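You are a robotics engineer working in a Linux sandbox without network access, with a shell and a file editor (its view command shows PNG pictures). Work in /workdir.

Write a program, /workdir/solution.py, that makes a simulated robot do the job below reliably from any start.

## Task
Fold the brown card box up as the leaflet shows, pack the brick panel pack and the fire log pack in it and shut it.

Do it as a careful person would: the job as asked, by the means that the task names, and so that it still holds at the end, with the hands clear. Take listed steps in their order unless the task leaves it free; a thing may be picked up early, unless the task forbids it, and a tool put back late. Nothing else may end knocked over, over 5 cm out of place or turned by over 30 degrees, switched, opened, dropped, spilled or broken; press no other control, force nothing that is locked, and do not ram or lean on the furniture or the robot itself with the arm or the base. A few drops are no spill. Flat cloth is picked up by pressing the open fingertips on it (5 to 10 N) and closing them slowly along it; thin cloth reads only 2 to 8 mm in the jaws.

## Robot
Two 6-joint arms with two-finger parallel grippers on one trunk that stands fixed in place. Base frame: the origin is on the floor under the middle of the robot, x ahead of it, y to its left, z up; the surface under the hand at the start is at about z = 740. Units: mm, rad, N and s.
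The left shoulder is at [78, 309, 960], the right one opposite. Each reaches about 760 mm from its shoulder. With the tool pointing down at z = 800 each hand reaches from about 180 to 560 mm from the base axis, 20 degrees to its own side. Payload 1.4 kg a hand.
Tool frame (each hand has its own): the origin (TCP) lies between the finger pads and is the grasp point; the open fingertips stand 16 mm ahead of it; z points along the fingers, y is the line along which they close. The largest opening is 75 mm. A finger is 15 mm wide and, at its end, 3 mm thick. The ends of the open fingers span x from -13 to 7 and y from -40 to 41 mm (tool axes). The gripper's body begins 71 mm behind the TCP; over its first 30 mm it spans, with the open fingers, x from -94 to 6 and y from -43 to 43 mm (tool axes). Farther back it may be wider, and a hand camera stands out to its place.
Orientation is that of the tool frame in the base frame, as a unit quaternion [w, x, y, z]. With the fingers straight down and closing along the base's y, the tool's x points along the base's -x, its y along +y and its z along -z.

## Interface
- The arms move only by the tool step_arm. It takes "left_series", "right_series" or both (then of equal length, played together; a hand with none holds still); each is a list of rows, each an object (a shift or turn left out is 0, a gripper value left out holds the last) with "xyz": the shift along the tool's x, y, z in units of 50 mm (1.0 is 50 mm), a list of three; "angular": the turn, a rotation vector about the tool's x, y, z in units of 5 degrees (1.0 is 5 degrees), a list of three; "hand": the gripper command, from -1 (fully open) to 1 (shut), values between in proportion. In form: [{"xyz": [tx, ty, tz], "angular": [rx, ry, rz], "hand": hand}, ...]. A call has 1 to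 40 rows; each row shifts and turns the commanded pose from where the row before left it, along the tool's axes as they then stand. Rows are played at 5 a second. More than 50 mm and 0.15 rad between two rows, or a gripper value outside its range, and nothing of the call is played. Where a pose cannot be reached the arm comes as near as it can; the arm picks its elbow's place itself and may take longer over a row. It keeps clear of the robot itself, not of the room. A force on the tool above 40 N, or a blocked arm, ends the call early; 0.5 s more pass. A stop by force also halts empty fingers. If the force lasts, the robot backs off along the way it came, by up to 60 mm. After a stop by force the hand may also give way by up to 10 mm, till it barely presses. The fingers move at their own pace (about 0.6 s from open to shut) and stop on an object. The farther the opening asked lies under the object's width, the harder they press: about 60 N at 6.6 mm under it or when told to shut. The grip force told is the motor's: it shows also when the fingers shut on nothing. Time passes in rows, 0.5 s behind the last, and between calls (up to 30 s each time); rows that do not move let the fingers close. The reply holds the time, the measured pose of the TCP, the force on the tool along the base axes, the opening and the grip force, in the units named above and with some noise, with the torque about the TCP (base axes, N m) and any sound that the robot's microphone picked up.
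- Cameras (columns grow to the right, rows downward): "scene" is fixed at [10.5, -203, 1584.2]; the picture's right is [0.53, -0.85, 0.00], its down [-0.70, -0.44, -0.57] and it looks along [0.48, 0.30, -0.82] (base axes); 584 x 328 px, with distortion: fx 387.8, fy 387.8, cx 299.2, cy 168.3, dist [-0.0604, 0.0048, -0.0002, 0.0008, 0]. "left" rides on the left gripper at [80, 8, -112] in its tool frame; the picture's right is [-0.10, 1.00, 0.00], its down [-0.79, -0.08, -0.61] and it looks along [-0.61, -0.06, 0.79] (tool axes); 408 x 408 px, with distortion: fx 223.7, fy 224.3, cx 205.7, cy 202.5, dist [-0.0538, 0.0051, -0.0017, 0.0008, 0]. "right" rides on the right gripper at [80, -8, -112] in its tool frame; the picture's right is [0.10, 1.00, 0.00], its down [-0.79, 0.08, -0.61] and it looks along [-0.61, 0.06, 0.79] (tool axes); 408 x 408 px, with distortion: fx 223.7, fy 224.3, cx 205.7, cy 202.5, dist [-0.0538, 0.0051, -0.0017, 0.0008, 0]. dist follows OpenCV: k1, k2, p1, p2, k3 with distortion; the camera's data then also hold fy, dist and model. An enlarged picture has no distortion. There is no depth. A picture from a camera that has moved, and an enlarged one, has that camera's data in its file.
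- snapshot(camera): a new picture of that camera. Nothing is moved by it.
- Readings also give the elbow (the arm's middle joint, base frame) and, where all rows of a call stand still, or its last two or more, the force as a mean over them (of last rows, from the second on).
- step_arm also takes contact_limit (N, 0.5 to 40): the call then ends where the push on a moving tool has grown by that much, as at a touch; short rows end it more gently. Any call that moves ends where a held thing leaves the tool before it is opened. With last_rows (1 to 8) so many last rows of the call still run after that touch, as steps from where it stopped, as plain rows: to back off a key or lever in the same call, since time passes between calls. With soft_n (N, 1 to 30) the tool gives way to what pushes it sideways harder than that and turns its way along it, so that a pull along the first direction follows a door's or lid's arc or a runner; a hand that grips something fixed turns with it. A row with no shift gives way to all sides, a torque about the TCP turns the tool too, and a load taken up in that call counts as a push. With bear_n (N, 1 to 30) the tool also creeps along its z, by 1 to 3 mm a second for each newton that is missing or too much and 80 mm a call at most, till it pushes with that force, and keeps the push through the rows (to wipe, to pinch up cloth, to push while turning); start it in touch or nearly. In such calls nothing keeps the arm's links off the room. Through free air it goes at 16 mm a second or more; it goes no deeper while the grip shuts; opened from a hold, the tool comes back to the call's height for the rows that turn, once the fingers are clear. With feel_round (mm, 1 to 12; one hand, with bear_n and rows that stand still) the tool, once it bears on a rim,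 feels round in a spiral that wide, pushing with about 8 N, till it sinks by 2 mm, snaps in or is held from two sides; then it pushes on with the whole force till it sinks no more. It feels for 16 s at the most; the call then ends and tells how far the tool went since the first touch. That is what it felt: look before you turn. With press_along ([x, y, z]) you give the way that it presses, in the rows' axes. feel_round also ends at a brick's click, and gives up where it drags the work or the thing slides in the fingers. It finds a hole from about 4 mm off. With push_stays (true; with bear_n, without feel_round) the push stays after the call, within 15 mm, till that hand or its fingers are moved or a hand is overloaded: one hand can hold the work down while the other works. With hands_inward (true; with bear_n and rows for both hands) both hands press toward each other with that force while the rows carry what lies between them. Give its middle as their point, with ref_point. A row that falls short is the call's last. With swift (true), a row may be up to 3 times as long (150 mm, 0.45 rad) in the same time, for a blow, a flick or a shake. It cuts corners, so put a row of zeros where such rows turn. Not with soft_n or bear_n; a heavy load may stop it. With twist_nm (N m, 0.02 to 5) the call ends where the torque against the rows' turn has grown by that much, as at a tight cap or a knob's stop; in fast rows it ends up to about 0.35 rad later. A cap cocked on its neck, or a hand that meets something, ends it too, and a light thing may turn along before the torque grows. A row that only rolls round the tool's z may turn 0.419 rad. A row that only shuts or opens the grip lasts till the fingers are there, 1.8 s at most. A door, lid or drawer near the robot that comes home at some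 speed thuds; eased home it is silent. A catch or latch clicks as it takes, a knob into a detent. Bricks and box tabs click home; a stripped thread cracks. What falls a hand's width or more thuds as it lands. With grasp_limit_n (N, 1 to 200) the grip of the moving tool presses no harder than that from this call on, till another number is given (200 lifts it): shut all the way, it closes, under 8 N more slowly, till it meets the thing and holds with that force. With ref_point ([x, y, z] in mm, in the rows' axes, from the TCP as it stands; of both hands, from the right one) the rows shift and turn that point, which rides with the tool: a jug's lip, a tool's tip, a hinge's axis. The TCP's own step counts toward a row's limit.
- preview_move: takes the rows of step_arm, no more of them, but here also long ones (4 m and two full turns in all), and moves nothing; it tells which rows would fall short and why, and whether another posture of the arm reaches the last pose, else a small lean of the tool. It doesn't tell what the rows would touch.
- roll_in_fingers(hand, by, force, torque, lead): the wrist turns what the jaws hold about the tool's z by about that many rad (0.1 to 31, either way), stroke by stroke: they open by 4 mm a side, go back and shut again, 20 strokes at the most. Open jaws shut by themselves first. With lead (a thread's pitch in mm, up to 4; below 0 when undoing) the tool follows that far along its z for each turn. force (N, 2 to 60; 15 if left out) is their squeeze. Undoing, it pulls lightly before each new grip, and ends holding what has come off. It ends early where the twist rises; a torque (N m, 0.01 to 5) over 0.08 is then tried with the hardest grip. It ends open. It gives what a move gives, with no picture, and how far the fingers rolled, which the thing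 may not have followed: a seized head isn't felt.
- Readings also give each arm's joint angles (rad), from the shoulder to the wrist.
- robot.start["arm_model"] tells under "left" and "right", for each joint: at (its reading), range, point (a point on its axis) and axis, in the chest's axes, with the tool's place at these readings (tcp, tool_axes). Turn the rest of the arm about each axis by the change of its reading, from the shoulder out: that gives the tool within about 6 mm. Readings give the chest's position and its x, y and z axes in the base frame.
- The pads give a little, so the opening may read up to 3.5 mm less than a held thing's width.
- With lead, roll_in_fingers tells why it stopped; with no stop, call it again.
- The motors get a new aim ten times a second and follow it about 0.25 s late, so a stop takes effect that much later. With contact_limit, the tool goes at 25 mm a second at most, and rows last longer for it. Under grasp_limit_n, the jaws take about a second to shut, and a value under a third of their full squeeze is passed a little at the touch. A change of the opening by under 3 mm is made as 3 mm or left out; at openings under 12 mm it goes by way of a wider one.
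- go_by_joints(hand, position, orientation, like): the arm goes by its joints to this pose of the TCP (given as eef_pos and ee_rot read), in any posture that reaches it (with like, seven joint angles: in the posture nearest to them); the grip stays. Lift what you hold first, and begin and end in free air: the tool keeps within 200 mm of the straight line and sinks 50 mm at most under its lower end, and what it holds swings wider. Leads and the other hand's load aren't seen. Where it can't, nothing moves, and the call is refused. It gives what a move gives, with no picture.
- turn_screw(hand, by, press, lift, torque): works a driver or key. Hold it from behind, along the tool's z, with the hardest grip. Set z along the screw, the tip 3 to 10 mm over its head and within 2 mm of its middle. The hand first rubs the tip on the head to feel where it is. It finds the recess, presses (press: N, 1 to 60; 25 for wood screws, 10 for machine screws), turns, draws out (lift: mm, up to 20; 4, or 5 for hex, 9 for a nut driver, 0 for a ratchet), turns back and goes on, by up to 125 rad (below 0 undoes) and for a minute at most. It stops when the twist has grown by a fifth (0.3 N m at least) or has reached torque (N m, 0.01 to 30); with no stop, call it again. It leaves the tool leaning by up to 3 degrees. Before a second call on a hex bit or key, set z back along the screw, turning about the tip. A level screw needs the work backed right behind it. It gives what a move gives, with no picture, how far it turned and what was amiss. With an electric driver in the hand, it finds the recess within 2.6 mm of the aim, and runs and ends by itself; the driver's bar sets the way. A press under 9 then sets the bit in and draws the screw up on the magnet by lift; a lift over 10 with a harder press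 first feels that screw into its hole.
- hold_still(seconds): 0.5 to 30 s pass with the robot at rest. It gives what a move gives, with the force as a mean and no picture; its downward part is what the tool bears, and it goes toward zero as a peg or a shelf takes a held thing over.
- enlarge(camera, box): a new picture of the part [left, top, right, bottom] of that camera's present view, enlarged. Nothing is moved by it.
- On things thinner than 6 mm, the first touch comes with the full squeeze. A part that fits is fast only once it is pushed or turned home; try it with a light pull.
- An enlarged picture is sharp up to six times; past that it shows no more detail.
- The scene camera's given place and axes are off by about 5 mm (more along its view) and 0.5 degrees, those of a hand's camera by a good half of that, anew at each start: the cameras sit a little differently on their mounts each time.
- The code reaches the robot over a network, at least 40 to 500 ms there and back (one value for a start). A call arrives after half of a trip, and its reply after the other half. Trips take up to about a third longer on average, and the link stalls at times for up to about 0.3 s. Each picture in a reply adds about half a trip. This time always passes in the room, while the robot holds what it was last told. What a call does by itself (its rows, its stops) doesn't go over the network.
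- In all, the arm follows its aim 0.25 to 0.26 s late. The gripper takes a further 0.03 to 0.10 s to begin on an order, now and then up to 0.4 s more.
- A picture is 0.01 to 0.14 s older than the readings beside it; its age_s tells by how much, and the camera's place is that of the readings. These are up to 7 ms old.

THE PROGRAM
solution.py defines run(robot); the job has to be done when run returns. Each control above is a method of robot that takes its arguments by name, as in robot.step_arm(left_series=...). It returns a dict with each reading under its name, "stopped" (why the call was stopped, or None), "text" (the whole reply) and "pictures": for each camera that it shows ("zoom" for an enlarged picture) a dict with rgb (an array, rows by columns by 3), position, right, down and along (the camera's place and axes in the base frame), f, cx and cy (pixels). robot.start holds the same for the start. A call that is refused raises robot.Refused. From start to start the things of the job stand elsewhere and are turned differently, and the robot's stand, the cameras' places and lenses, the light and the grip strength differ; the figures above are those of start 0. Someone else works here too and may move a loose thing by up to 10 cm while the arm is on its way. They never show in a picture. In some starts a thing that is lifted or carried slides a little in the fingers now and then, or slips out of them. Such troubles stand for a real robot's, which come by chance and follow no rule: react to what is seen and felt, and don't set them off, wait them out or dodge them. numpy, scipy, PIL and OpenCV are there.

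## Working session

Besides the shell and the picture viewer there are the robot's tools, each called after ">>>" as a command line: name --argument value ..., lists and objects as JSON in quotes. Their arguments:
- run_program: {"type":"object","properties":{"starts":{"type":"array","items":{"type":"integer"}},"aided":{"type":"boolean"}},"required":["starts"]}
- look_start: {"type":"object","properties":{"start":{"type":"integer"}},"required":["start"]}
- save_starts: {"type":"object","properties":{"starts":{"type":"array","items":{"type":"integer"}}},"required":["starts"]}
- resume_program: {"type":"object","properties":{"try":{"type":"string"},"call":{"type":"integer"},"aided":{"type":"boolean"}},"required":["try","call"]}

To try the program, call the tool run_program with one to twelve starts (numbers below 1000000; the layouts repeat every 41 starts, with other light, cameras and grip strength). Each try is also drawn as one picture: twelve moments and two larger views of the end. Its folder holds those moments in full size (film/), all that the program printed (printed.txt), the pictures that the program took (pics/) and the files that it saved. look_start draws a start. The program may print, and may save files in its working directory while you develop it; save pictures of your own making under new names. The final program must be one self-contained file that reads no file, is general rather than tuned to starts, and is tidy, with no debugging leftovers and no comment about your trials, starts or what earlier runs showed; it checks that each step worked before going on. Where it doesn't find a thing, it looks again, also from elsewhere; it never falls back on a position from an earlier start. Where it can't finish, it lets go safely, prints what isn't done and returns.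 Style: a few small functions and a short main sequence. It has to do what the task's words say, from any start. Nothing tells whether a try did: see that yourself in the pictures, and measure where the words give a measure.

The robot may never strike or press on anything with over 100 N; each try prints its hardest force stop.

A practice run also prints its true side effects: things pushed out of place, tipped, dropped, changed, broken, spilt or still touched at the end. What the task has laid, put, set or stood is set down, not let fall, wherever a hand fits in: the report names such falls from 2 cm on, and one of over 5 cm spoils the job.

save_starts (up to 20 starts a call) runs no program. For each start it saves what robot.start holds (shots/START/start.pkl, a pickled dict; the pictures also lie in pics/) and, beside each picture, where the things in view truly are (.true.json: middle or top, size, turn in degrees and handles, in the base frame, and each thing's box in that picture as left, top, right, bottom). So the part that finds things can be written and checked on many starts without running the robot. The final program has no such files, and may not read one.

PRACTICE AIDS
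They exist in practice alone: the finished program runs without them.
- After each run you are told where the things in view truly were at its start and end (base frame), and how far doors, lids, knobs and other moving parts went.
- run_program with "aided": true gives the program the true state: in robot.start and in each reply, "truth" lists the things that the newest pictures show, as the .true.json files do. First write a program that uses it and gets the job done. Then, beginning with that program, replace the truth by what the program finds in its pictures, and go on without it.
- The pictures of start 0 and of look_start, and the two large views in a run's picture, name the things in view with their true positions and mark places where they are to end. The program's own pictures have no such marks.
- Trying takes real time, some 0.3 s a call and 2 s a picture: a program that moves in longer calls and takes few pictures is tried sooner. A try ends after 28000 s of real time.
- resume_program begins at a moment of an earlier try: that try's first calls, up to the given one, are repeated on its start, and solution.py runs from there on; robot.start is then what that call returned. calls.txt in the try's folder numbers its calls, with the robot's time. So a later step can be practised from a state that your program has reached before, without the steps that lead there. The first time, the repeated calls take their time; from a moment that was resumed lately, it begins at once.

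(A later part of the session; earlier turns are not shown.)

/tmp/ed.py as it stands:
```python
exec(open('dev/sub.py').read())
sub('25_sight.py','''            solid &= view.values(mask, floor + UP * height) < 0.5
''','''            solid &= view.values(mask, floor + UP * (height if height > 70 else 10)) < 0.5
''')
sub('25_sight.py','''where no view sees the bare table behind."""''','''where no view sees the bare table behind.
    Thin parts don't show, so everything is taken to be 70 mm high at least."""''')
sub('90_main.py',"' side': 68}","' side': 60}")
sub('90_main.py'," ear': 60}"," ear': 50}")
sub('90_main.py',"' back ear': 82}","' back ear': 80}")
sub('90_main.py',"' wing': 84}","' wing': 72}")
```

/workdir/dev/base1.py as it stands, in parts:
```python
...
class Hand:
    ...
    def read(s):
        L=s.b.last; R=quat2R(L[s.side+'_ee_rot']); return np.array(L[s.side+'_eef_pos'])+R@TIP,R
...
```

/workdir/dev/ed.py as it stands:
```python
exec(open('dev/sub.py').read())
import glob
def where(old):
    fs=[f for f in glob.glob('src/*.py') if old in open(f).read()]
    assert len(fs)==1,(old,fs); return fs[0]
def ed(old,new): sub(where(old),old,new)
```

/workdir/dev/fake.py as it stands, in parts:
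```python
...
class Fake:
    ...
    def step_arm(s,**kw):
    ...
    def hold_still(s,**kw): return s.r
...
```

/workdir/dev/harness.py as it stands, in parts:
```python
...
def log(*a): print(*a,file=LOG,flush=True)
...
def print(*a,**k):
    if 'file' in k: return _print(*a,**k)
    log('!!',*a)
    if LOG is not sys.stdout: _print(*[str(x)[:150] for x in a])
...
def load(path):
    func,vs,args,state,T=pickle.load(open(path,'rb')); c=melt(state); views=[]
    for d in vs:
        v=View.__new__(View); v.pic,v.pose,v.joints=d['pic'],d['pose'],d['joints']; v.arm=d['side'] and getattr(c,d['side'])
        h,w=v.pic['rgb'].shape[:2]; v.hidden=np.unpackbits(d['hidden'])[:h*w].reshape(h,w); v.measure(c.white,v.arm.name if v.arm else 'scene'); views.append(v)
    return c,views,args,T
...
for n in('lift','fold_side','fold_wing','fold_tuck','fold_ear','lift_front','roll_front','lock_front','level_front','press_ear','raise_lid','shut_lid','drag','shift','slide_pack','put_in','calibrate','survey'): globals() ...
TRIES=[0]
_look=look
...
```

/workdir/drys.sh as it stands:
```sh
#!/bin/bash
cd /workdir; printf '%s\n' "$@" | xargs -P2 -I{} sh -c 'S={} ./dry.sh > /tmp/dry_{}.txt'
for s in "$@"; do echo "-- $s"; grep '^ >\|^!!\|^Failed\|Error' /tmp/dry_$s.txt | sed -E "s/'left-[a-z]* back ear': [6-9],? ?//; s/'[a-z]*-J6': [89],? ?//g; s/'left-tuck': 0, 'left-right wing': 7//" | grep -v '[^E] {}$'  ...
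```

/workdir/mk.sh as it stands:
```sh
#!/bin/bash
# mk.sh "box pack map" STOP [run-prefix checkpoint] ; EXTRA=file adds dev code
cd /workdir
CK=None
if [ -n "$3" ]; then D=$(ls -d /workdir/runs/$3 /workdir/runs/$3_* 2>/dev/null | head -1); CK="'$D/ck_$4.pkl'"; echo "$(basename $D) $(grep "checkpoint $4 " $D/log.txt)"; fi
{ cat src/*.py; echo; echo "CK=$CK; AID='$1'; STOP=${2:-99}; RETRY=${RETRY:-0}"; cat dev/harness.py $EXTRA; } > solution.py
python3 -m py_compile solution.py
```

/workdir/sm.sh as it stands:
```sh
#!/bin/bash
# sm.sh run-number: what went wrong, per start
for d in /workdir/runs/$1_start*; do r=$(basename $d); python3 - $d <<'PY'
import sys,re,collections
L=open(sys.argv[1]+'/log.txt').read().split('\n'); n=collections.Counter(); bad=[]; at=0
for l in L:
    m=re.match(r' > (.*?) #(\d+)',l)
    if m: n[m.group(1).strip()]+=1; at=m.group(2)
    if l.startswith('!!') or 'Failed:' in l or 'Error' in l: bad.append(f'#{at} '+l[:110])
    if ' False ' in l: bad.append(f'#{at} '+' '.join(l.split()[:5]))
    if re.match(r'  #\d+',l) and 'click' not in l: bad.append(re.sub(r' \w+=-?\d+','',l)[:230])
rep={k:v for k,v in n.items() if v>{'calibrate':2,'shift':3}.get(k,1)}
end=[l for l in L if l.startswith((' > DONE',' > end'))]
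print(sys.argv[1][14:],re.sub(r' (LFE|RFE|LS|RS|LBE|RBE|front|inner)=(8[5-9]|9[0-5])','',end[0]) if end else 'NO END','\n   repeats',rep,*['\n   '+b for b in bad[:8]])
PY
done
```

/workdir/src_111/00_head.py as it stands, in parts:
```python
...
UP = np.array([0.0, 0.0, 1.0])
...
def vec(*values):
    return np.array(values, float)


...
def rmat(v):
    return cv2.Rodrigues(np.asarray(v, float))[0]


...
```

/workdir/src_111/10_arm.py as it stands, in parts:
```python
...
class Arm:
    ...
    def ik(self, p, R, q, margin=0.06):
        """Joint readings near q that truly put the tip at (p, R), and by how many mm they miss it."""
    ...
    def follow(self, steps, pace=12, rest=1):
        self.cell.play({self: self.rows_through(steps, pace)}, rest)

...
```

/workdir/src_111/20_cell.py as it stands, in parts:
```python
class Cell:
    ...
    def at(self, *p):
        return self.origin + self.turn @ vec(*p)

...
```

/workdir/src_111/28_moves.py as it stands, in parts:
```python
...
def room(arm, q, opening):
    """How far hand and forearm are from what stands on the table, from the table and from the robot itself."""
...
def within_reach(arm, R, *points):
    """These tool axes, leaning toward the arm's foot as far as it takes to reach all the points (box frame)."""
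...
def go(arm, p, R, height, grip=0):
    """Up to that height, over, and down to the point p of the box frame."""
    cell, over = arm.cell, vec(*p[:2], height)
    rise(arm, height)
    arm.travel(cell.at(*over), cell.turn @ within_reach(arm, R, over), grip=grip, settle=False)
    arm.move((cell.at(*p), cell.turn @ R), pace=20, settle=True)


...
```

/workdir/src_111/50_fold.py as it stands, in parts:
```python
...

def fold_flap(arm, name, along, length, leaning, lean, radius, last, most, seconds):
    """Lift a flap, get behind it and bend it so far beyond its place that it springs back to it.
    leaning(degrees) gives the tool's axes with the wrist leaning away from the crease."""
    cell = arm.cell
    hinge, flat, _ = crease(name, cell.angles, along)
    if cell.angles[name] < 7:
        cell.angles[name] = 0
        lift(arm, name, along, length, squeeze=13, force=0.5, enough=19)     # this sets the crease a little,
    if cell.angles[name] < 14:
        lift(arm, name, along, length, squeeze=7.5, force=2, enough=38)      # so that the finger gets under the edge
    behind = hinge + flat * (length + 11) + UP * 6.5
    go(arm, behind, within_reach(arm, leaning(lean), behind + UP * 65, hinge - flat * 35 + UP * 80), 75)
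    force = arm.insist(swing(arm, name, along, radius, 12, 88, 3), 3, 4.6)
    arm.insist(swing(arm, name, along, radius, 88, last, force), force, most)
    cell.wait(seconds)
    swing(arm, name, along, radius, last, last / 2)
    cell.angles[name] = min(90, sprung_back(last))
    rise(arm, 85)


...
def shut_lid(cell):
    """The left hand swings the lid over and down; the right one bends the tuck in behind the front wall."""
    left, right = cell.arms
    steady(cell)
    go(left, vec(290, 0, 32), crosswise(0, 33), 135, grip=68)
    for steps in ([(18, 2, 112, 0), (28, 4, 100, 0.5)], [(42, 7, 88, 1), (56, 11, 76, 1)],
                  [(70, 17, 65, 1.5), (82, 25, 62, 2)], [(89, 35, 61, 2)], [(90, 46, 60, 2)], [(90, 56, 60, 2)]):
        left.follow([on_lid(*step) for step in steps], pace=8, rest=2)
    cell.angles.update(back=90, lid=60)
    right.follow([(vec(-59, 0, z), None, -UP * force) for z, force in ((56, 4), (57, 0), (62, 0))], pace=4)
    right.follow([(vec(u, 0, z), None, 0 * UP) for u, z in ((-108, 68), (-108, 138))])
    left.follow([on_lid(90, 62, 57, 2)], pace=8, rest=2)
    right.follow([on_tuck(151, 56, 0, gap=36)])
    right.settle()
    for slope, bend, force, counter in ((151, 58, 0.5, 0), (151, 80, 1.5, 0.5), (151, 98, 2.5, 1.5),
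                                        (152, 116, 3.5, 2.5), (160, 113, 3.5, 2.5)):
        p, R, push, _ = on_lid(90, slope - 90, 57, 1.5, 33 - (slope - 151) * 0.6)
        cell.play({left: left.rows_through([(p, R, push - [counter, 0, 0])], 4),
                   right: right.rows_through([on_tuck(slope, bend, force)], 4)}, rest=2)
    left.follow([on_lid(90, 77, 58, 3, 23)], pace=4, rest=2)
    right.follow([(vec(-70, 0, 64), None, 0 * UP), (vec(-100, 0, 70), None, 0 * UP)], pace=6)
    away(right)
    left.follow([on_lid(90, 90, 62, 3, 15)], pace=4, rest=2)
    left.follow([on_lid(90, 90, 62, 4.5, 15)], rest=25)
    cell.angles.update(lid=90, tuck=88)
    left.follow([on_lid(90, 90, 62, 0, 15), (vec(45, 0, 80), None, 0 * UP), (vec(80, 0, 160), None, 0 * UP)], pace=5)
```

```bash
cd /workdir && python3 - <<'E'
exec(open('dev/ed.py').read())
ed("""def fold_flap(arm,""","""def get_behind(arm, p, out, R):
    \"\"\"Bring the fingers down behind a flap's edge. Where something stands close by, they lean only as they go in.\"\"\"
    cell = arm.cell
    if room(arm, arm.ik(cell.at(*p), cell.turn @ R, arm.rest)[0], 0) > 15:
        go(arm, p, R, 75)
    else:
        go(arm, p, within_reach(arm, rmat(np.cross(out, UP) * np.radians(12)) @ R, p + UP * 65), 75)
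        arm.follow([(p - 26 * out, R, 0 * UP)])


def fold_flap(arm,""")
ed("""    go(arm, behind, within_reach(arm, leaning(lean), behind + UP * 65, hinge - flat * 35 + UP * 80), 75)
""","""    get_behind(arm, behind, flat, within_reach(arm, leaning(lean), behind + UP * 65, hinge - flat * 35 + UP * 80))
""")
ed("""(vec(-100, 0, 70), None, 0 * UP)], pace=6)
""","""(vec(-100, 0, 70), None, 0 * UP)], pace=6)
    right.follow([(vec(-108, 40, 135), None, 0 * UP)], pace=20)
""")
s=open('dev/harness.py').read()
if 'get_behind' not in s:
    s=s.replace("TRIES=[0]","""_get_behind=get_behind
def get_behind(arm,p,out,R):
    c=arm.cell; r=room(arm,arm.ik(c.at(*p),c.turn@R,arm.rest)[0],0)
    if r<25: log('   behind',arm.side,round(r))
    _get_behind(arm,p,out,R)
TRIES=[0]""",1)
    open('dev/harness.py','w').write(s)
E
nproc; RETRY=99 ./mk.sh "box pack map" 99; time ./drys.sh 25 0 >/dev/null; grep -h 'behind\|rod\|DONE\|Failed\|!!\|hands' /tmp/dry_25.txt /tmp/dry_0.txt | cut -c1-330
```

```text
2
 > slide_pack fire log pack {'right-rod': 21} (array([368.5, -111.4, 758.7]), ['slide_pack', 'g', 'attempt', 'park', 'set_out'])
 behind right -6
 > shift {'box-rod': 24} (array([310., 325., 1025.]), ['run', 'shift', 'g', 'attempt', 'bring'])
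 > lift front {'box-rod': 24, 'left-right back ear': 5} (array([312.4, 305.2, 1025.]), ['run', 'travel', 'post', 'overview', 'look'])
 > lift_front {'left-right back ear': 5, 'box-rod': 24} (array([298. , 36. , 744.5]), ['run', 'rise', 'lift_front', 'g', 'attempt'])
 > roll_front {'left-right back ear': 5, 'box-rod': 24} (array([298. , 36. , 744.5]), ['run', 'travel', 'post', 'overview', 'look'])
 > put_in brick panel pack {'right-rod': 21, 'right-J6': 8} (array([432.7, -138.4, 952.8]), ['run', 'travel', 'come_down', 'put_in', 'g'])
 > shut_lid {'left-tuck': 0, 'right-rod': 18, 'left-right wing': 7} (array([352. , -78. , 854.7]), ['follow', 'shut_lid', 'g', 'attempt', 'fold'])
 > DONE {}
 > calibrate {'hands': 23} (array([383.7, 62.5, 835.]), ['run', 'rise', 'post', 'away', 'looks_at_blank'])
 > DONE {}
real	1m32.711s
user	2m59.902s
sys	0m0.402s
```

```bash
cd /workdir && RETRY=25 ./mk.sh "" 99
```

```text
(no output)
```

>>> run_program --starts '[25,66,57,117]' --aided true

```text
start 25: the program ran to its end; ended at 1747 s after 1005 calls; force stops 0; side effects: none; picture: runs/113_start25/film.png
truly, at the start (base frame, mm): brown card box middle [409.0, 211.0, 741.0], turned -96.0 degrees; brick panel pack middle [402.0, -32.0, 748.0], turned -173.0 degrees; brown card box inside top [410.0, 211.0, 743.0], turned -96.0 degrees; fire log pack middle [577.0, -41.0, 748.0], turned 72.0 degrees; brass tie rod middle [455.0, -159.0, 836.0], turned 90.0 degrees; brown card box front wall middle [319.0, 221.0, 741.0], turned to -0.0 degrees (shut 90.0, open 0.0); brown card box wall top middle [291.0, 224.0, 741.0], turned to -0.0 degrees (shut 90.0, open 0.0); brown card box inner wall middle [262.0, 227.0, 741.0], turned to -0.0 degrees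 (shut 90.0, open 0.0); brown card box left front ear middle [330.0, 322.0, 741.0], turned to -0.0 degrees (shut 90.0, open 0.0); brown card box right front ear middle [308.0, 120.0, 741.0], turned to -0.0 degrees (shut 90.0, open 0.0); brown card box left side middle [420.0, 313.0, 741.0], turned to -0.0 degrees (shut 90.0, open 0.0); brown card box right side middle [397.0, 110.0, 741.0], turned to -0.0 degrees (shut 90.0, open 0.0); brown card box back wall middle [498.0, 202.0, 741.0], turned to -0.0 degrees (shut 90.0, open 0.0); stair tread middle [432.0, -270.0, 773.0], turned 96.0 degrees; brown card box left back ear middle [508.0, 303.0, 741.0], turned to 0.0 degrees (shut 90.0, open 0.0); stair tread middle [553.0, -157.0, 773.0], turned 84.0 degrees
truly, at the end (base frame, mm): brown card box inside top [359.0, 35.0, 743.0], turned 0.0 degrees; brass tie rod middle [455.0, -159.0, 836.0], turned 90.0 degrees; brown card box wall top middle [360.0, -28.0, 792.0], turned to 91.8 degrees (shut 90.0, open 0.0); brown card box front wall middle [360.0, -31.0, 767.0], turned to 89.4 degrees (shut 90.0, open 0.0); brown card box inner wall middle [360.0, -24.0, 767.0], turned to 87.4 degrees (shut 90.0, open 0.0); brown card box lid flap middle [360.0, -19.0, 765.0], turned to 84.3 degrees (shut 90.0, open 0.0); brown card box lid middle [359.0, 40.0, 789.0], turned to 95.4 degrees (shut 90.0, open 0.0); brown card box left lid wing middle [288.0, 38.0, 770.0], turned to 92.1 degrees (shut 90.0, open 0.0); brown card box left side middle [283.0, 33.0, 767.0], turned to 89.8 degrees (shut 90.0, open 0.0); brown card box back wall middle [359.0, 98.0, 767.0], turned to 87.8 degrees (shut 90.0, open 0.0); brown card box right side middle [436.0, 34.0, 767.0], turned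 to 89.9 degrees (shut 90.0, open 0.0); stair tread middle [432.0, -270.0, 773.0], turned 96.0 degrees; stair tread middle [553.0, -157.0, 773.0], turned 84.0 degrees; stair tread middle [496.0, -268.0, 773.0], turned 95.0 degrees; stair tread middle [561.0, -271.0, 773.0], turned 90.0 degrees
truly, parts that move: brown card box front wall turns from 90 (shut) to 0 (open) degrees: -0 at the start, -0.1 to 90.7 on the way, 89.4 at the end; brown card box wall top turns from 90 (shut) to 0 (open) degrees: -0 at the start, -0 to 98.7 on the way, 91.8 at the end; brown card box inner wall turns from 90 (shut) to 0 (open) degrees: -0 at the start, -0.2 to 109.9 on the way, 87.4 at the end; brown card box left front ear turns from 90 (shut) to 0 (open) degrees: -0 at the start, -23.4 to 149.7 on the way, 89.6 at the end; brown card box right front ear turns from 90 (shut) to 0 (open) degrees: -0 at the start, -16.1 to 150.6 on the way, 89.6 at the end; brown card box left side turns from 90 (shut) to 0 (open) degrees: -0 at the start, -0 to 144.7 on the way, 89.8 at the end; brown card box right side turns from 90 (shut) to 0 (open) degrees: -0 at the start, -0 to 142.1 on the way, 89.9 at the end; brown card box back wall turns from 90 (shut) to 0 (open) degrees: -0 at the start, -1.5 to 90.8 on the way, 87.8 at the end
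a move was stopped: out of reach

start 66: the program ran to its end; ended at 1809 s after 1011 calls; force stops 0; side effects: none; picture: runs/113_start66/film.png
truly, at the start (base frame, mm): brown card box middle [409.0, 211.0, 741.0], turned -96.0 degrees; brick panel pack middle [402.0, -32.0, 748.0], turned -173.0 degrees; brown card box inside top [410.0, 211.0, 743.0], turned -96.0 degrees; fire log pack middle [577.0, -41.0, 748.0], turned 72.0 degrees; brass tie rod middle [455.0, -159.0, 836.0], turned 90.0 degrees; brown card box right front ear middle [308.0, 120.0, 741.0], turned to -0.0 degrees (shut 90.0, open 0.0); brown card box wall top middle [291.0, 224.0, 741.0], turned to -0.0 degrees (shut 90.0, open 0.0); brown card box front wall middle [319.0, 221.0, 741.0], turned to -0.0 degrees (shut 90.0, open 0.0); brown card box inner wall middle [262.0, 227.0, 741.0], turned to -0.0 degrees (shut 90.0, open 0.0); brown card box right side middle [397.0, 110.0, 741.0], turned to -0.0 degrees (shut 90.0, open 0.0); brown card box left front ear middle [330.0, 322.0, 741.0], turned to -0.0 degrees (shut 90.0, open 0.0); brown card box left side middle [420.0, 313.0, 741.0], turned to -0.0 degrees (shut 90.0, open 0.0); brown card box right back ear middle [486.0, 100.0, 741.0], turned to 0.0 degrees (shut 90.0, open 0.0); brown card box back wall middle [498.0, 202.0, 741.0], turned to -0.0 degrees (shut 90.0, open 0.0); stair tread middle [432.0, -270.0, 773.0], turned 96.0 degrees; brown card box left back ear middle [508.0, 303.0, 741.0], turned to 0.0 degrees (shut 90.0, open 0.0)
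truly, at the end (base frame, mm): brass tie rod middle [455.0, -159.0, 836.0], turned 90.0 degrees; brown card box wall top middle [362.0, -30.0, 793.0], turned to 89.7 degrees (shut 90.0, open 0.0); brown card box front wall middle [362.0, -34.0, 767.0], turned to 89.4 degrees (shut 90.0, open 0.0); brown card box inner wall middle [361.0, -27.0, 767.0], turned to 89.5 degrees (shut 90.0, open 0.0); brown card box lid middle [361.0, 38.0, 789.0], turned to 95.4 degrees (shut 90.0, open 0.0); brown card box lid flap middle [361.0, -22.0, 765.0], turned to 84.3 degrees (shut 90.0, open 0.0); brown card box left lid wing middle [291.0, 35.0, 770.0], turned to 95.9 degrees (shut 90.0, open 0.0); brown card box left side middle [284.0, 30.0, 767.0], turned to 89.8 degrees (shut 90.0, open 0.0); brown card box back wall middle [360.0, 96.0, 767.0], turned to 87.8 degrees (shut 90.0, open 0.0); brown card box right side middle [438.0, 31.0, 767.0], turned to 89.8 degrees (shut 90.0, open 0.0); stair tread middle [432.0, -270.0, 773.0], turned 96.0 degrees; stair tread middle [553.0, -157.0, 773.0], turned 84.0 degrees; stair tread middle [496.0, -268.0, 773.0], turned 95.0 degrees; stair tread middle [561.0, -271.0, 773.0], turned 90.0 degrees
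truly, parts that move: brown card box right front ear turns from 90 (shut) to 0 (open) degrees: -0 at the start, -16.6 to 149.6 on the way, 89.6 at the end; brown card box wall top turns from 90 (shut) to 0 (open) degrees: -0 at the start, -0 to 98.8 on the way, 89.7 at the end; brown card box front wall turns from 90 (shut) to 0 (open) degrees: -0 at the start, -0.1 to 90.8 on the way, 89.4 at the end; brown card box inner wall turns from 90 (shut) to 0 (open) degrees: -0 at the start, -0 to 109.9 on the way, 89.5 at the end; brown card box right side turns from 90 (shut) to 0 (open) degrees: -0 at the start, -0 to 142.2 on the way, 89.8 at the end; brown card box left front ear turns from 90 (shut) to 0 (open) degrees: -0 at the start, -25.6 to 149.8 on the way, 89.6 at the end; brown card box left side turns from 90 (shut) to 0 (open) degrees: -0 at the start, -0 to 145.4 on the way, 89.8 at the end; brown card box right back ear turns from 90 (shut) to 0 (open) degrees: 0 at the start, -16.6 to 160.9 on the way, 89.7 at the end

start 57: the program ran to its end; ended at 1810 s after 942 calls; force stops 0; side effects: none; picture: runs/113_start57/film.png
truly, at the start (base frame, mm): brown card box middle [451.0, 217.0, 741.0], turned -86.0 degrees; brick panel pack middle [535.0, -29.0, 748.0], turned 166.0 degrees; brown card box inside top [453.0, 217.0, 743.0], turned -86.0 degrees; fire log pack middle [683.0, 38.0, 748.0], turned 38.0 degrees; brown card box left front ear middle [355.0, 313.0, 741.0], turned to -0.0 degrees (shut 90.0, open 0.0); brown card box left side middle [445.0, 319.0, 741.0], turned to -0.0 degrees (shut 90.0, open 0.0); brown card box front wall middle [361.0, 211.0, 741.0], turned to -0.0 degrees (shut 90.0, open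 0.0); brown card box wall top middle [333.0, 209.0, 741.0], turned to -0.0 degrees (shut 90.0, open 0.0); brown card box inner wall middle [304.0, 207.0, 741.0], turned to -0.0 degrees (shut 90.0, open 0.0); brown card box left back ear middle [534.0, 324.0, 741.0], turned to 0.0 degrees (shut 90.0, open 0.0); brown card box right front ear middle [368.0, 109.0, 741.0], turned to -0.0 degrees (shut 90.0, open 0.0); brown card box back wall middle [541.0, 222.0, 741.0], turned to -0.0 degrees (shut 90.0, open 0.0); brown card box right side middle [458.0, 115.0, 741.0], turned to -0.0 degrees (shut 90.0, open 0.0); stair tread middle [482.0, -270.0, 773.0], turned 96.0 degrees; stair tread middle [483.0, -593.0, 773.0], turned -94.0 degrees; brown card box right back ear middle [547.0, 121.0, 741.0], turned to 0.0 degrees (shut 90.0, open 0.0)
truly, at the end (base frame, mm): brass tie rod middle [505.0, -159.0, 836.0], turned 90.0 degrees; brown card box wall top middle [363.0, -32.0, 792.0], turned to 92.9 degrees (shut 90.0, open 0.0); brown card box front wall middle [363.0, -36.0, 767.0], turned to 89.5 degrees (shut 90.0, open 0.0); brown card box inner wall middle [363.0, -28.0, 767.0], turned to 86.3 degrees (shut 90.0, open 0.0); brown card box lid flap middle [363.0, -24.0, 765.0], turned to 84.4 degrees (shut 90.0, open 0.0); brown card box lid middle [363.0, 36.0, 789.0], turned to 95.3 degrees (shut 90.0, open 0.0); brown card box left lid wing middle [293.0, 34.0, 771.0], turned to 95.4 degrees (shut 90.0, open 0.0); brown card box left side middle [287.0, 29.0, 767.0], turned to 89.8 degrees (shut 90.0, open 0.0); brown card box back wall middle [364.0, 94.0, 767.0], turned to 87.7 degrees (shut 90.0, open 0.0); brown card box right side middle [440.0,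 28.0, 767.0], turned to 89.8 degrees (shut 90.0, open 0.0); stair tread middle [482.0, -270.0, 773.0], turned 96.0 degrees; stair tread middle [603.0, -157.0, 773.0], turned 84.0 degrees; stair tread middle [546.0, -268.0, 773.0], turned 95.0 degrees
truly, parts that move: brown card box left front ear turns from 90 (shut) to 0 (open) degrees: -0 at the start, -23.9 to 148.2 on the way, 89.6 at the end; brown card box left side turns from 90 (shut) to 0 (open) degrees: -0 at the start, -0 to 144.8 on the way, 89.8 at the end; brown card box front wall turns from 90 (shut) to 0 (open) degrees: -0 at the start, -0.1 to 90.7 on the way, 89.5 at the end; brown card box wall top turns from 90 (shut) to 0 (open) degrees: -0 at the start, -0 to 98.8 on the way, 92.9 at the end; brown card box inner wall turns from 90 (shut) to 0 (open) degrees: -0 at the start, -0.2 to 100 on the way, 86.3 at the end; brown card box left back ear turns from 90 (shut) to 0 (open) degrees: 0 at the start, -23.8 to 159.8 on the way, 89.5 at the end; brown card box right front ear turns from 90 (shut) to 0 (open) degrees: -0 at the start, -18.9 to 150.4 on the way, 89.6 at the end; brown card box back wall turns from 90 (shut) to 0 (open) degrees: -0 at the start, -1.2 to 90.7 on the way, 87.7 at the end

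start 117: the program ran to its end; ended at 2214 s after 1081 calls; force stops 0; side effects: none; picture: runs/113_start117/film.png
truly, at the start (base frame, mm): brown card box middle [476.0, -106.0, 741.0], turned -173.0 degrees; brick panel pack middle [663.0, -1.0, 748.0], turned 65.0 degrees; brown card box inside top [476.0, -107.0, 743.0], turned -173.0 degrees; fire log pack middle [614.0, 99.0, 748.0], turned -166.0 degrees; brown card box right back ear middle [385.0, -206.0, 741.0], turned to 0.0 degrees (shut 90.0, open 0.0); brown card box right side middle [375.0, -118.0, 741.0], turned to -0.0 degrees (shut 90.0, open 0.0); brown card box inner wall middle [459.0, 40.0, 741.0], turned to -0.0 degrees (shut 90.0, open 0.0); brown card box right lid wing middle [407.0, -292.0, 741.0], turned to 0.0 degrees (shut 90.0, open 0.0); brown card box wall top middle [462.0, 12.0, 741.0], turned to -0.0 degrees (shut 90.0, open 0.0); leaflet middle [556.0, 333.0, 873.0], turned 9.0 degrees; brown card box back wall middle [487.0, -195.0, 741.0], turned to -0.0 degrees (shut 90.0, open 0.0); brown card box right front ear middle [364.0, -28.0, 741.0], turned to -0.0 degrees (shut 90.0, open 0.0); brown card box front wall middle [465.0, -17.0, 741.0], turned to -0.0 degrees (shut 90.0, open 0.0); brown card box lid middle [497.0, -279.0, 741.0], turned to -0.0 degrees (shut 90.0, open 0.0); brown card box lid flap middle [506.0, -358.0, 741.0], turned to -0.0 degrees (shut 90.0, open 0.0); brown card box left front ear middle [567.0, -4.0, 741.0], turned to -0.0 degrees (shut 90.0, open 0.0)
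truly, at the end (base frame, mm): brown card box middle [359.0, -33.0, 741.0], turned -180.0 degrees; brown card box wall top middle [359.0, 28.0, 792.0], turned to 93.1 degrees (shut 90.0, open 0.0); brown card box front wall middle [359.0, 32.0, 767.0], turned to 89.5 degrees (shut 90.0, open 0.0); brown card box inner wall middle [359.0, 25.0, 767.0], turned to 86.1 degrees (shut 90.0, open 0.0); brown card box lid flap middle [359.0, 20.0, 765.0], turned to 84.2 degrees (shut 90.0, open 0.0); brown card box lid middle [359.0, -40.0, 789.0], turned to 95.4 degrees (shut 90.0, open 0.0); brown card box right lid wing middle [289.0, -38.0, 770.0], turned to 96.5 degrees (shut 90.0, open 0.0); brown card box right side middle [282.0, -33.0, 767.0], turned to 89.8 degrees (shut 90.0, open 0.0); brown card box back wall middle [359.0, -98.0, 767.0], turned to 87.8 degrees (shut 90.0, open 0.0); brown card box left side middle [436.0, -32.0, 767.0], turned to 89.8 degrees (shut 90.0, open 0.0); leaflet middle [556.0, 333.0, 873.0], turned 9.0 degrees
truly, parts that move: brown card box right back ear turns from 90 (shut) to 0 (open) degrees: 0 at the start, -17.1 to 156.2 on the way, 89.5 at the end; brown card box right side turns from 90 (shut) to 0 (open) degrees: -0 at the start, -0 to 142.3 on the way, 89.8 at the end; brown card box inner wall turns from 90 (shut) to 0 (open) degrees: -0 at the start, -0.1 to 104.1 on the way, 86.1 at the end; brown card box right lid wing turns from 90 (shut) to 0 (open) degrees: 0 at the start, 0 to 163.1 on the way, 96.5 at the end; brown card box wall top turns from 90 (shut) to 0 (open) degrees: -0 at the start, -0 to 98.5 on the way, 93.1 at the end; brown card box back wall turns from 90 (shut) to 0 (open) degrees: -0 at the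 start, -1.1 to 90.6 on the way, 87.8 at the end; brown card box right front ear turns from 90 (shut) to 0 (open) degrees: -0 at the start, -17.1 to 149.7 on the way, 89.6 at the end; brown card box front wall turns from 90 (shut) to 0 (open) degrees: -0 at the start, -0.3 to 90.7 on the way, 89.5 at the end
The table ends on the right, so the job is done mirrored: left and right are changed over from here on.
```

```bash
cd /workdir && ./sm.sh 113; grep -h behind runs/113_*/log.txt; grep -n -B8 -A6 'out of reach' runs/113_start25/moves.txt | sed -E 's/ (LFE|RFE|LS|RS|LBE|RBE)=[0-9]+//g' | cut -c1-330
```

```text
113_start117  > DONE #1081 box(359,33;90) back=88 LW=96 lid=95 RW=97 top=93 tuck=84 
   repeats {'slide_pack fire log pack': 2, 'slide_pack brick panel pack': 2, 'drag': 3, 'lift right side': 2, 'lift left side': 2, 'lift right wing': 2, 'lift left wing': 2, 'lift tuck': 2} 
   #0 !! The table ends on the right, so the job is done mirrored: left and right are changed over from here on.
113_start25  > DONE #1005 box(359,33;90) back=88 LW=92 lid=95 RW=99 top=92 tuck=84 
   repeats {'slide_pack fire log pack': 2, 'drag': 2, 'lift right side': 2, 'lift left side': 2, 'lift right wing': 2, 'lift left wing': 2, 'lift tuck': 2} 
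     #488 865s shift<attempt<bring R[0.9 -78.7 32.7] e[0.9 -2.2 2.7] w36.4 right hand out of reach, approached as far as the arm can: row 1 (row 1: the arm can't take that pose from this posture; short by 0.0 mm and 0.052 rad) 
   #488 !! a move was stopped: out of reach
113_start57  > DONE #942 box(363,29;90) back=88 LW=95 lid=95 RW=94 top=93 tuck=84 
   repeats {'drag': 2, 'lift right side': 2, 'lift left side': 2, 'lift right wing': 2, 'lift left wing': 2}
113_start66  > DONE #1011 box(361,31;91) back=88 LW=96 lid=95 RW=92 top=90 tuck=84 
   repeats {'slide_pack fire log pack': 3, 'drag': 2, 'lift right side': 2, 'lift left side': 2, 'lift right wing': 2, 'lift left wing': 2, 'lift tuck': 2}
   behind right 0
   behind right 2
   behind right 18
   behind right -7
421-#480 848s settle<go<shift R[0.5 -83.1 29.5] e[0.5 0.4 -0.5] w59.8 box(398,74;1) front=1 
422-#481 849s shift<attempt<bring R[2.7 -72.8 33.2] e[2.7 3.7 3.2] w44.6 box(398,74;1) front=1 
423-#482 853s clasp<shift<attempt R[2.7 -72.9 33.2] e[2.7 3.6 3.2] w2.5 box(399,82;0) 
424-#483 859s shift<attempt<bring R[15.3 -48.1 33.5] e[1.8 2.3 3.5] w2.5 box(340,26;90) 
425-#484 860s settle<shift<attempt R[15.3 -48.5 32.5] e[1.8 1.9 2.5] w2.5 box(341,25;91) 
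426-#485 861s settle<shift<attempt R[15.7 -48.1 33.2] e[2.2 2.3 3.2] w2.5 box(341,25;91) 
427-#486 862s settle<shift<attempt R[15.2 -48.5 33.2] e[1.7 1.9 3.2] w2.5 box(340,25;91) 
428-#487 864s settle<shift<attempt R[14.9 -50.1 31.3] e[1.4 0.4 1.3] w2.5 box(340,25;91) 
429:#488 865s shift<attempt<bring R[0.9 -78.7 32.7] e[0.9 -2.2 2.7] w36.4 box(340,25;91) right hand out of reach, approached as far as the arm can: row 1 (row 1: the arm can't take that pose from this posture; short by 0.0 mm and 0.052 rad)
430-#489 866s <lambda><let_go<attempt L[298.3 21.8 287.2] e[1.2 0.2 0.2] w74.9 box(340,25;91) 
431-#490 868s <lambda><let_go<attempt L[298.7 21.8 287.1] e[1.6 0.2 0.2] w74.9 box(340,25;91) 
432-#491 868s start_afresh<let_go<attempt box(340,25;91) 
433-#492 870s <lambda><let_go<attempt R[-10. -67.5 3.7] e[-10.5 10.8 -28.6] w36.4 box(339,24;91) 
434-#493 871s <lambda><let_go<attempt R[-9.7 -67.8 3.8] e[-10.1 10.5 -28.5] w52.6 box(339,24;91) 
435-#494 873s rise<<lambda><let_go R[-4.3 -76.2 124.] e[-4.8 2. -6.] w52.6 box(339,24;91) 
```

```bash
cd /workdir && cat > solution.py <<'E'
def show(tag,r):
    print(tag,r['right_eef_pos'],r['right_ee_rot'],r['right_joint angles'],r['right_force'],[l for l in r['text'].split('\n') if not l.startswith(('left_','right_','chest','time'))])
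def run(robot):
    show('start',robot.start)
    show('hold',robot.hold_still(seconds=1))
    show('zero',robot.step_arm(right_series=[{'xyz':[0,0,0]}]*3))
    show('zero',robot.step_arm(right_series=[{'xyz':[0,0,0]}]*3))
    show('up',robot.step_arm(right_series=[{'xyz':[0,0,-0.06]}]+[{'xyz':[0,0,0]}]*2))
E
```

```text
(no output)
```

>>> resume_program --try "113_start25" --call 491 --aided true

```text
start 25: the program ran to its end; ended at 873 s after 4 calls; force stops 0; side effects: none; picture: runs/114_start25/film.png
truly, at the start (base frame, mm): brown card box middle [409.0, 211.0, 741.0], turned -96.0 degrees; brick panel pack middle [402.0, -32.0, 748.0], turned -173.0 degrees; brown card box inside top [410.0, 211.0, 743.0], turned -96.0 degrees; fire log pack middle [577.0, -41.0, 748.0], turned 72.0 degrees; brass tie rod middle [455.0, -159.0, 836.0], turned 90.0 degrees; brown card box front wall middle [319.0, 221.0, 741.0], turned to -0.0 degrees (shut 90.0, open 0.0); brown card box wall top middle [291.0, 224.0, 741.0], turned to -0.0 degrees (shut 90.0, open 0.0); brown card box inner wall middle [262.0, 227.0, 741.0], turned to -0.0 degrees (shut 90.0, open 0.0); brown card box left front ear middle [330.0, 322.0, 741.0], turned to -0.0 degrees (shut 90.0, open 0.0); brown card box right front ear middle [308.0, 120.0, 741.0], turned to -0.0 degrees (shut 90.0, open 0.0); brown card box left side middle [420.0, 313.0, 741.0], turned to -0.0 degrees (shut 90.0, open 0.0); brown card box right side middle [397.0, 110.0, 741.0], turned to -0.0 degrees (shut 90.0, open 0.0); brown card box back wall middle [498.0, 202.0, 741.0], turned to -0.0 degrees (shut 90.0, open 0.0); stair tread middle [432.0, -270.0, 773.0], turned 96.0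 degrees; brown card box left back ear middle [508.0, 303.0, 741.0], turned to 0.0 degrees (shut 90.0, open 0.0); stair tread middle [553.0, -157.0, 773.0], turned 84.0 degrees
truly, at the end (base frame, mm): brown card box middle [338.0, 24.0, 742.0], turned 0.0 degrees; brick panel pack middle [315.0, -386.0, 748.0], turned 130.0 degrees; brown card box inside top [338.0, 26.0, 743.0], turned 0.0 degrees; fire log pack middle [314.0, -278.0, 748.0], turned 49.0 degrees; brown card box right side middle [417.0, 25.0, 767.0], turned to 84.8 degrees (shut 90.0, open 0.0); brown card box right front ear middle [389.0, -36.0, 770.0], turned to 89.2 degrees (shut 90.0, open 0.0); brown card box right back ear middle [388.0, 86.0, 769.0], turned to 88.5 degrees (shut 90.0, open 0.0); brown card box front wall middle [339.0, -66.0, 742.0], turned to 0.0 degrees (shut 90.0, open 0.0); brown card box back wall middle [338.0, 114.0, 742.0], turned to 0.0 degrees (shut 90.0, open 0.0); brown card box left front ear middle [290.0, -38.0, 769.0], turned to 88.6 degrees (shut 90.0, open 0.0); brown card box wall top middle [339.0, -94.0, 742.0], turned to 0.5 degrees (shut 90.0, open 0.0); brown card box left back ear middle [288.0, 90.0, 769.0], turned to 79.7 degrees (shut 90.0, open 0.0); brown card box left side middle [260.0, 24.0, 767.0], turned to 85.8 degrees (shut 90.0, open 0.0); brown card box inner wall middle [340.0, -123.0, 742.0], turned to -0.0 degrees (shut 90.0, open 0.0); brown card box right lid wing middle [428.0, 202.0, 742.0], turned to 0.1 degrees (shut 90.0, open 0.0); brown card box lid middle [337.0, 199.0, 742.0], turned to -0.0 degrees (shut 90.0, open 0.0)
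truly, parts that move: brown card box front wall turns from 90 (shut) to 0 (open) degrees: -0 at the start, -0.1 to 1 on the way, 0 at the end; brown card box wall top turns from 90 (shut) to 0 (open) degrees: -0 at the start, -0 to 0.5 on the way, 0.5 at the end; brown card box inner wall turns from 90 (shut) to 0 (open) degrees: -0 at the start, -0 to -0 on the way, -0 at the end; brown card box left front ear turns from 90 (shut) to 0 (open) degrees: -0 at the start, -23.4 to 149.7 on the way, 88.6 at the end; brown card box right front ear turns from 90 (shut) to 0 (open) degrees: -0 at the start, -16.1 to 150.6 on the way, 89.2 at the end; brown card box left side turns from 90 (shut) to 0 (open) degrees: -0 at the start, -0 to 144.7 on the way, 85.8 at the end; brown card box right side turns from 90 (shut) to 0 (open) degrees: -0 at the start, -0 to 142.1 on the way, 84.8 at the end; brown card box back wall turns from 90 (shut) to 0 (open) degrees: -0 at the start, -1.5 to 1.2 on the way, 0 at the end
start [410.4, 51.3, 793.1] [-0.056, 0.713, -0.699, 0.008] [0.853, 1.086, 0.0, 0.918, 1.028, 1.593, -0.738] [3.2, 3.3, 0.4] []
hold [410.3, 51.2, 793.1] [-0.056, 0.713, -0.699, 0.008] [0.853, 1.086, 0.0, 0.918, 1.028, 1.593, -0.738] [3.2, 2.6, -0.6] []
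zero [410.3, 51.2, 793.0] [-0.056, 0.713, -0.699, 0.008] [0.853, 1.086, 0.0, 0.918, 1.028, 1.593, -0.738] [1.9, 2.9, -0.1] ["right joints allow a turn about the tool's z of: [2.793, -1.222]"]
zero [410.2, 51.1, 793.0] [-0.055, 0.713, -0.699, 0.009] [0.853, 1.086, 0.0, 0.92, 1.028, 1.593, -0.738] [2.6, 2.9, -0.4] ["right joints allow a turn about the tool's z of: [2.793, -1.222]"]
up [398.9, 39.3, 764.4] [-0.041, 0.714, -0.699, 0.009] [0.857, 1.075, 0.0, 1.056, 0.929, 1.595, -0.737] [5.1, 5.8, -1.8] ["right joints allow a turn about the tool's z of: [2.793, -1.222]"]
```

>>> resume_program --try "113_start25" --call 488 --aided true

```text
start 25: the program ran to its end; ended at 870 s after 4 calls; force stops 0; side effects: none; picture: runs/115_start25/film.png
truly, at the start (base frame, mm): brown card box middle [409.0, 211.0, 741.0], turned -96.0 degrees; brick panel pack middle [402.0, -32.0, 748.0], turned -173.0 degrees; brown card box inside top [410.0, 211.0, 743.0], turned -96.0 degrees; fire log pack middle [577.0, -41.0, 748.0], turned 72.0 degrees; brass tie rod middle [455.0, -159.0, 836.0], turned 90.0 degrees; brown card box front wall middle [319.0, 221.0, 741.0], turned to -0.0 degrees (shut 90.0, open 0.0); brown card box wall top middle [291.0, 224.0, 741.0], turned to -0.0 degrees (shut 90.0, open 0.0); brown card box inner wall middle [262.0, 227.0, 741.0], turned to -0.0 degrees (shut 90.0, open 0.0); brown card box left front ear middle [330.0, 322.0, 741.0], turned to -0.0 degrees (shut 90.0, open 0.0); brown card box right front ear middle [308.0, 120.0, 741.0], turned to -0.0 degrees (shut 90.0, open 0.0); brown card box left side middle [420.0, 313.0, 741.0], turned to -0.0 degrees (shut 90.0, open 0.0); brown card box right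 side middle [397.0, 110.0, 741.0], turned to -0.0 degrees (shut 90.0, open 0.0); brown card box back wall middle [498.0, 202.0, 741.0], turned to -0.0 degrees (shut 90.0, open 0.0); stair tread middle [432.0, -270.0, 773.0], turned 96.0 degrees; brown card box left back ear middle [508.0, 303.0, 741.0], turned to 0.0 degrees (shut 90.0, open 0.0); stair tread middle [553.0, -157.0, 773.0], turned 84.0 degrees
truly, at the end (base frame, mm): brown card box middle [338.0, 24.0, 742.0], turned 0.0 degrees; brick panel pack middle [315.0, -386.0, 748.0], turned 130.0 degrees; brown card box inside top [338.0, 26.0, 743.0], turned 0.0 degrees; fire log pack middle [314.0, -278.0, 748.0], turned 49.0 degrees; brown card box right side middle [417.0, 25.0, 767.0], turned to 84.8 degrees (shut 90.0, open 0.0); brown card box right front ear middle [389.0, -36.0, 770.0], turned to 89.2 degrees (shut 90.0, open 0.0); brown card box right back ear middle [388.0, 86.0, 769.0], turned to 88.5 degrees (shut 90.0, open 0.0); brown card box front wall middle [339.0, -65.0, 742.0], turned to 0.1 degrees (shut 90.0, open 0.0); brown card box back wall middle [338.0, 114.0, 742.0], turned to 0.0 degrees (shut 90.0, open 0.0); brown card box left front ear middle [290.0, -37.0, 769.0], turned to 88.6 degrees (shut 90.0, open 0.0); brown card box wall top middle [339.0, -94.0, 742.0], turned to 0.5 degrees (shut 90.0, open 0.0); brown card box left back ear middle [288.0, 90.0, 769.0], turned to 79.7 degrees (shut 90.0, open 0.0); brown card box left side middle [260.0, 24.0, 767.0], turned to 85.9 degrees (shut 90.0, open 0.0); brown card box inner wall middle [340.0, -123.0, 742.0], turned to -0.0 degrees (shut 90.0, open 0.0); brown card box right lid wing middle [428.0, 202.0, 742.0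], turned to 0.1 degrees (shut 90.0, open 0.0); brown card box lid middle [337.0, 199.0, 742.0], turned to -0.0 degrees (shut 90.0, open 0.0)
truly, parts that move: brown card box front wall turns from 90 (shut) to 0 (open) degrees: -0 at the start, -0.1 to 1 on the way, 0.1 at the end; brown card box wall top turns from 90 (shut) to 0 (open) degrees: -0 at the start, -0 to 0.5 on the way, 0.5 at the end; brown card box inner wall turns from 90 (shut) to 0 (open) degrees: -0 at the start, -0 to -0 on the way, -0 at the end; brown card box left front ear turns from 90 (shut) to 0 (open) degrees: -0 at the start, -23.4 to 149.7 on the way, 88.6 at the end; brown card box right front ear turns from 90 (shut) to 0 (open) degrees: -0 at the start, -16.1 to 150.6 on the way, 89.2 at the end; brown card box left side turns from 90 (shut) to 0 (open) degrees: -0 at the start, -0 to 144.7 on the way, 85.9 at the end; brown card box right side turns from 90 (shut) to 0 (open) degrees: -0 at the start, -0 to 142.1 on the way, 84.8 at the end; brown card box back wall turns from 90 (shut) to 0 (open) degrees: -0 at the start, -1.5 to 1.2 on the way, 0 at the end
start [410.7, 51.4, 793.2] [-0.056, 0.713, -0.699, 0.009] [0.853, 1.086, 0.0, 0.916, 1.028, 1.593, -0.738] [3.3, 2.8, 1.1] ["right hand out of reach, approached as far as the arm can: row 1 (row 1: the arm can't take that pose from this posture; short by 0.0 mm and 0.052 rad)", "right joints allow a turn about the tool's z of: [2.793, -1.222]"]
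hold [410.7, 51.3, 793.1] [-0.056, 0.713, -0.699, 0.009] [0.853, 1.086, 0.0, 0.918, 1.028, 1.593, -0.738] [1.8, 2.7, -0.3] []
zero [410.6, 51.2, 793.1] [-0.055, 0.713, -0.699, 0.008] [0.853, 1.086, 0.0, 0.918, 1.028, 1.593, -0.738] [2.8, 4.0, 0.7] ["right joints allow a turn about the tool's z of: [2.793, -1.222]"]
zero [410.6, 51.2, 793.0] [-0.055, 0.713, -0.699, 0.008] [0.853, 1.086, 0.0, 0.918, 1.028, 1.593, -0.738] [3.5, 2.3, 0.4] ["right joints allow a turn about the tool's z of: [2.793, -1.222]"]
up [398.8, 39.9, 764.4] [-0.041, 0.714, -0.699, 0.009] [0.857, 1.077, 0.0, 1.052, 0.932, 1.595, -0.737] [5.2, 6.0, -1.9] ["right joints allow a turn about the tool's z of: [2.793, -1.222]"]
```

```bash
cd /workdir && grep -h -B3 -A3 'start_afresh' runs/10[01]_start*/moves.txt runs/099_start*/moves.txt | sed -E 's/ [A-Za-z]+=-?[0-9]+//g' | cut -c1-150 | head -50; python3 -c "
import pickle
s=pickle.load(open('shots/25/start.pkl','rb')); print(s['arm_model']['right']['range'])"
```

```text
#735 1397s <lambda><let_go<attempt L[169.7 59.3 6.4] e[-5.1 5.9 -5.7] w39.6 box(307,26;0) 
#736 1399s <lambda><let_go<attempt L[169.7 57.5 7.2] e[-5.1 4.1 -4.9] w55.4 box(307,26;0) 
#737 1401s rise<<lambda><let_go L[175.4 56.8 126.1] e[0.6 3.4 -3.9] w55.4 box(307,26;0) 
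#738 1402s start_afresh<let_go<attempt box(307,26;0) 
#739 1404s <lambda><let_go<attempt R[181.2 -30.6 4.5] e[7.3 4. 11.4] w0.0 box(307,26;0) 
#740 1406s <lambda><let_go<attempt R[182.5 -27.8 8.6] e[8.6 6.7 15.4] w16.1 box(308,25;0) 
#741 1408s rise<<lambda><let_go R[173.3 -31.4 133.7] e[-0.6 3.1 3.7] w16.1 box(308,25;0) 
#742 1409s start_afresh<let_go<attempt box(308,25;0) 
#743 1412s travel<post<overview R[-0.4 -188.9 290.9] e[-0.9 0.6 5.9] w74.8 box(308,25;0) 
#744 1416s travel<post<overview L[0.4 147.4 289.5] e[-0.1 -3.1 4.5] w74.5 box(308,25;0) 
#745 1417s wait<overview<look box(308,25;0) 
--
#716 1377s <lambda><let_go<attempt R[186.8 -70.1 4.9] e[-1.9 -9.6 -6.8] w40.2 box(301,76;0) 
#717 1379s <lambda><let_go<attempt R[188.8 -66.1 7.4] e[0.2 -5.5 -4.3] w56.4 box(301,76;0) 
#718 1381s rise<<lambda><let_go R[194. -65.3 129.9] e[5.4 -4.7 -0.1] w56.4 box(301,76;0) 
#719 1382s start_afresh<let_go<attempt box(301,76;0) 
#720 1384s <lambda><let_go<attempt L[185.1 30.5 7.8] e[10.4 -3.7 8.6] w0.0 box(301,76;0) 
#721 1386s <lambda><let_go<attempt L[186.1 29.9 9.3] e[11.4 -4.4 10.1] w16.1 box(301,76;0) 
#722 1389s rise<<lambda><let_go L[176.7 32.1 132.9] e[2. -2.2 2.9] w16.1 box(301,76;0) 
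#723 1390s start_afresh<let_go<attempt box(301,76;0) 
#724 1393s travel<post<overview L[-2.4 151.9 287.7] e[-1.9 -1.6 2.7] w75.0 box(301,76;0) 
#725 1396s travel<post<overview R[-1.1 -184.8 285.5] e[-0.6 1.7 0.5] w75.0 box(301,76;0) 
#726 1398s wait<overview<look box(301,76;0) 
--
#681 1230s <lambda><let_go<attempt R[175.1 -62.7 9.5] e[-0.9 -6. -2.4] w38.9 box(298,0;0) 
#682 1231s <lambda><let_go<attempt R[174.7 -62.9 9.5] e[-1.3 -6.2 -2.4] w54.9 box(298,0;0) 
#683 1233s rise<<lambda><let_go R[180.6 -60.4 129.] e[4.6 -3.8 -1.] w54.9 box(298,0;0) 
#684 1234s start_afresh<let_go<attempt box(298,0;0) 
#685 1236s <lambda><let_go<attempt L[181.4 31.8 1.4] e[7.2 -5.5 8.3] w0.0 box(298,0;0) 
#686 1238s <lambda><let_go<attempt L[182.6 30.1 5.] e[8.5 -7.1 11.9] w16.0 box(298,2;1) 
#687 1240s rise<<lambda><let_go L[173.9 34.6 132.8] e[-0.2 -2.7 2.8] w16.0 box(298,2;1) 
#688 1241s start_afresh<let_go<attempt box(298,2;1) 
#689 1244s travel<post<overview L[0.7 171. 287.7] e[-2.8 -0.5 2.8] w75.0 box(298,2;1) 
#690 1247s travel<post<overview R[2.3 -169. 288.5] e[-1.2 -0.5 3.5] w75.0 box(298,2;1) 
#691 1248s wait<overview<look box(298,2;1) 
--
#611 1043s shift<attempt<bring R[2.9 -76.6 33.9] e[2.9 -0.1 3.9] w36.5 box(307,-1;0) right hand out of reach, approached as far as the arm can: row 1 
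#612 1044s <lambda><let_go<attempt L[-3.9 253.5 292.9] e[-3. 1.4 2.6] w74.7 box(307,-1;0) 
#613 1045s <lambda><let_go<attempt L[-3.9 253.5 292.9] e[-3. 1.4 2.6] w74.7 box(307,-1;0) 
#614 1046s start_afresh<let_go<attempt box(307,-1;0) 
#615 1047s <lambda><let_go<attempt R[-8.9 -80. 17.5] e[-11.4 -3.9 -16.4] w36.5 box(307,-1;0) 
#616 1049s <lambda><let_go<attempt R[-9.2 -79.3 17.4] e[-11.6 -3.2 -16.4] w52.5 box(307,-1;0) 
#617 1051s rise<<lambda><let_go R[-0.3 -76.7 134.5] e[-2.7 -0.6 4.5] w52.5 box(307,-1;0) 
#618 1052s start_afresh<let_go<attempt box(307,-1;0) 
#619 1054s travel<post<overview L[-0.7 171. 283.2] e[-0.7 1. -1.8] w74.7 box(307,-1;0) 
#620 1057s travel<post<overview R[1.6 -170.1 289.5] e[1.6 -0.1 4.5] w75.0 box(307,-1;0) 
#621 1058s wait<overview<look box(307,-1;0) 
--
#353 618s <lambda><let_go<attempt L[6.4 37. 39.5] e[-2.7 1. 0.1] w40.2 box(396,54;1) 
#354 620s <lambda><let_go<attempt L[5.7 37.3 39.1] e[-3.4 1.3 -0.3] w56.2 box(396,54;1) 
[[-2.58309, 3.01942], [-1.53589, 2.05949], [0.0, 0.0], [0.03491, 3.05433], [-1.53589, 1.53589], [0.03491, 3.10669], [-2.05949, 2.05949]]
```

```bash
cd /workdir && cat > solution.py <<'E'
def show(tag,r):
    print(tag,r['time'],r['right_gripper_width'],r['right_eef_pos'],r['right_ee_rot'],r['right_joint angles'],[l for l in r['text'].split('\n') if not l.startswith(('left_','right_','chest','time','right joints'))])
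def run(robot):
    show('start',robot.start)
    show('open',robot.step_arm(right_series=[{'xyz':[0,0,-0.01],'hand':0.04}]+[{'xyz':[0,0,0]}]*3))
    show('up',robot.step_arm(right_series=[{'xyz':[0,0,-0.06]}]+[{'xyz':[0,0,0]}]*2))
    show('up',robot.step_arm(right_series=[{'xyz':[0,0,-0.2]}]+[{'xyz':[0,0,0]}]*2))
E
grep -h 'out of reach' runs/09*/moves.txt runs/1*/moves.txt | sed -E 's/ [A-Za-z]+=-?[0-9]+//g' | cut -c1-260
```

```text
#651 1260s rise<<lambda><let_go L[175.4 38. 20.4] e[-3.8 -5.9 -109.6] w16.0 box(313,80;-1) left hand out of reach, approached as far as the arm can: row 2 (row 2: the arm would meet the other arm; short by 9.0 mm and 0.0 rad)
#647 1252s lift R[191.9 -78.2 13.1] e[0.5 12. 5.1] w51.9 box(317,82;1) right hand out of reach, approached as far as the arm can: row 4 (row 4: the arm would meet the other arm; short by 9.0 mm and 0.017 rad)
#611 1043s shift<attempt<bring R[2.9 -76.6 33.9] e[2.9 -0.1 3.9] w36.5 box(307,-1;0) right hand out of reach, approached as far as the arm can: row 1 (row 1: the arm can't take that pose from this posture; short by 0.0 mm and 0.052 rad)
#488 865s shift<attempt<bring R[0.9 -78.7 32.7] e[0.9 -2.2 2.7] w36.4 box(340,25;91) right hand out of reach, approached as far as the arm can: row 1 (row 1: the arm can't take that pose from this posture; short by 0.0 mm and 0.052 rad)
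```

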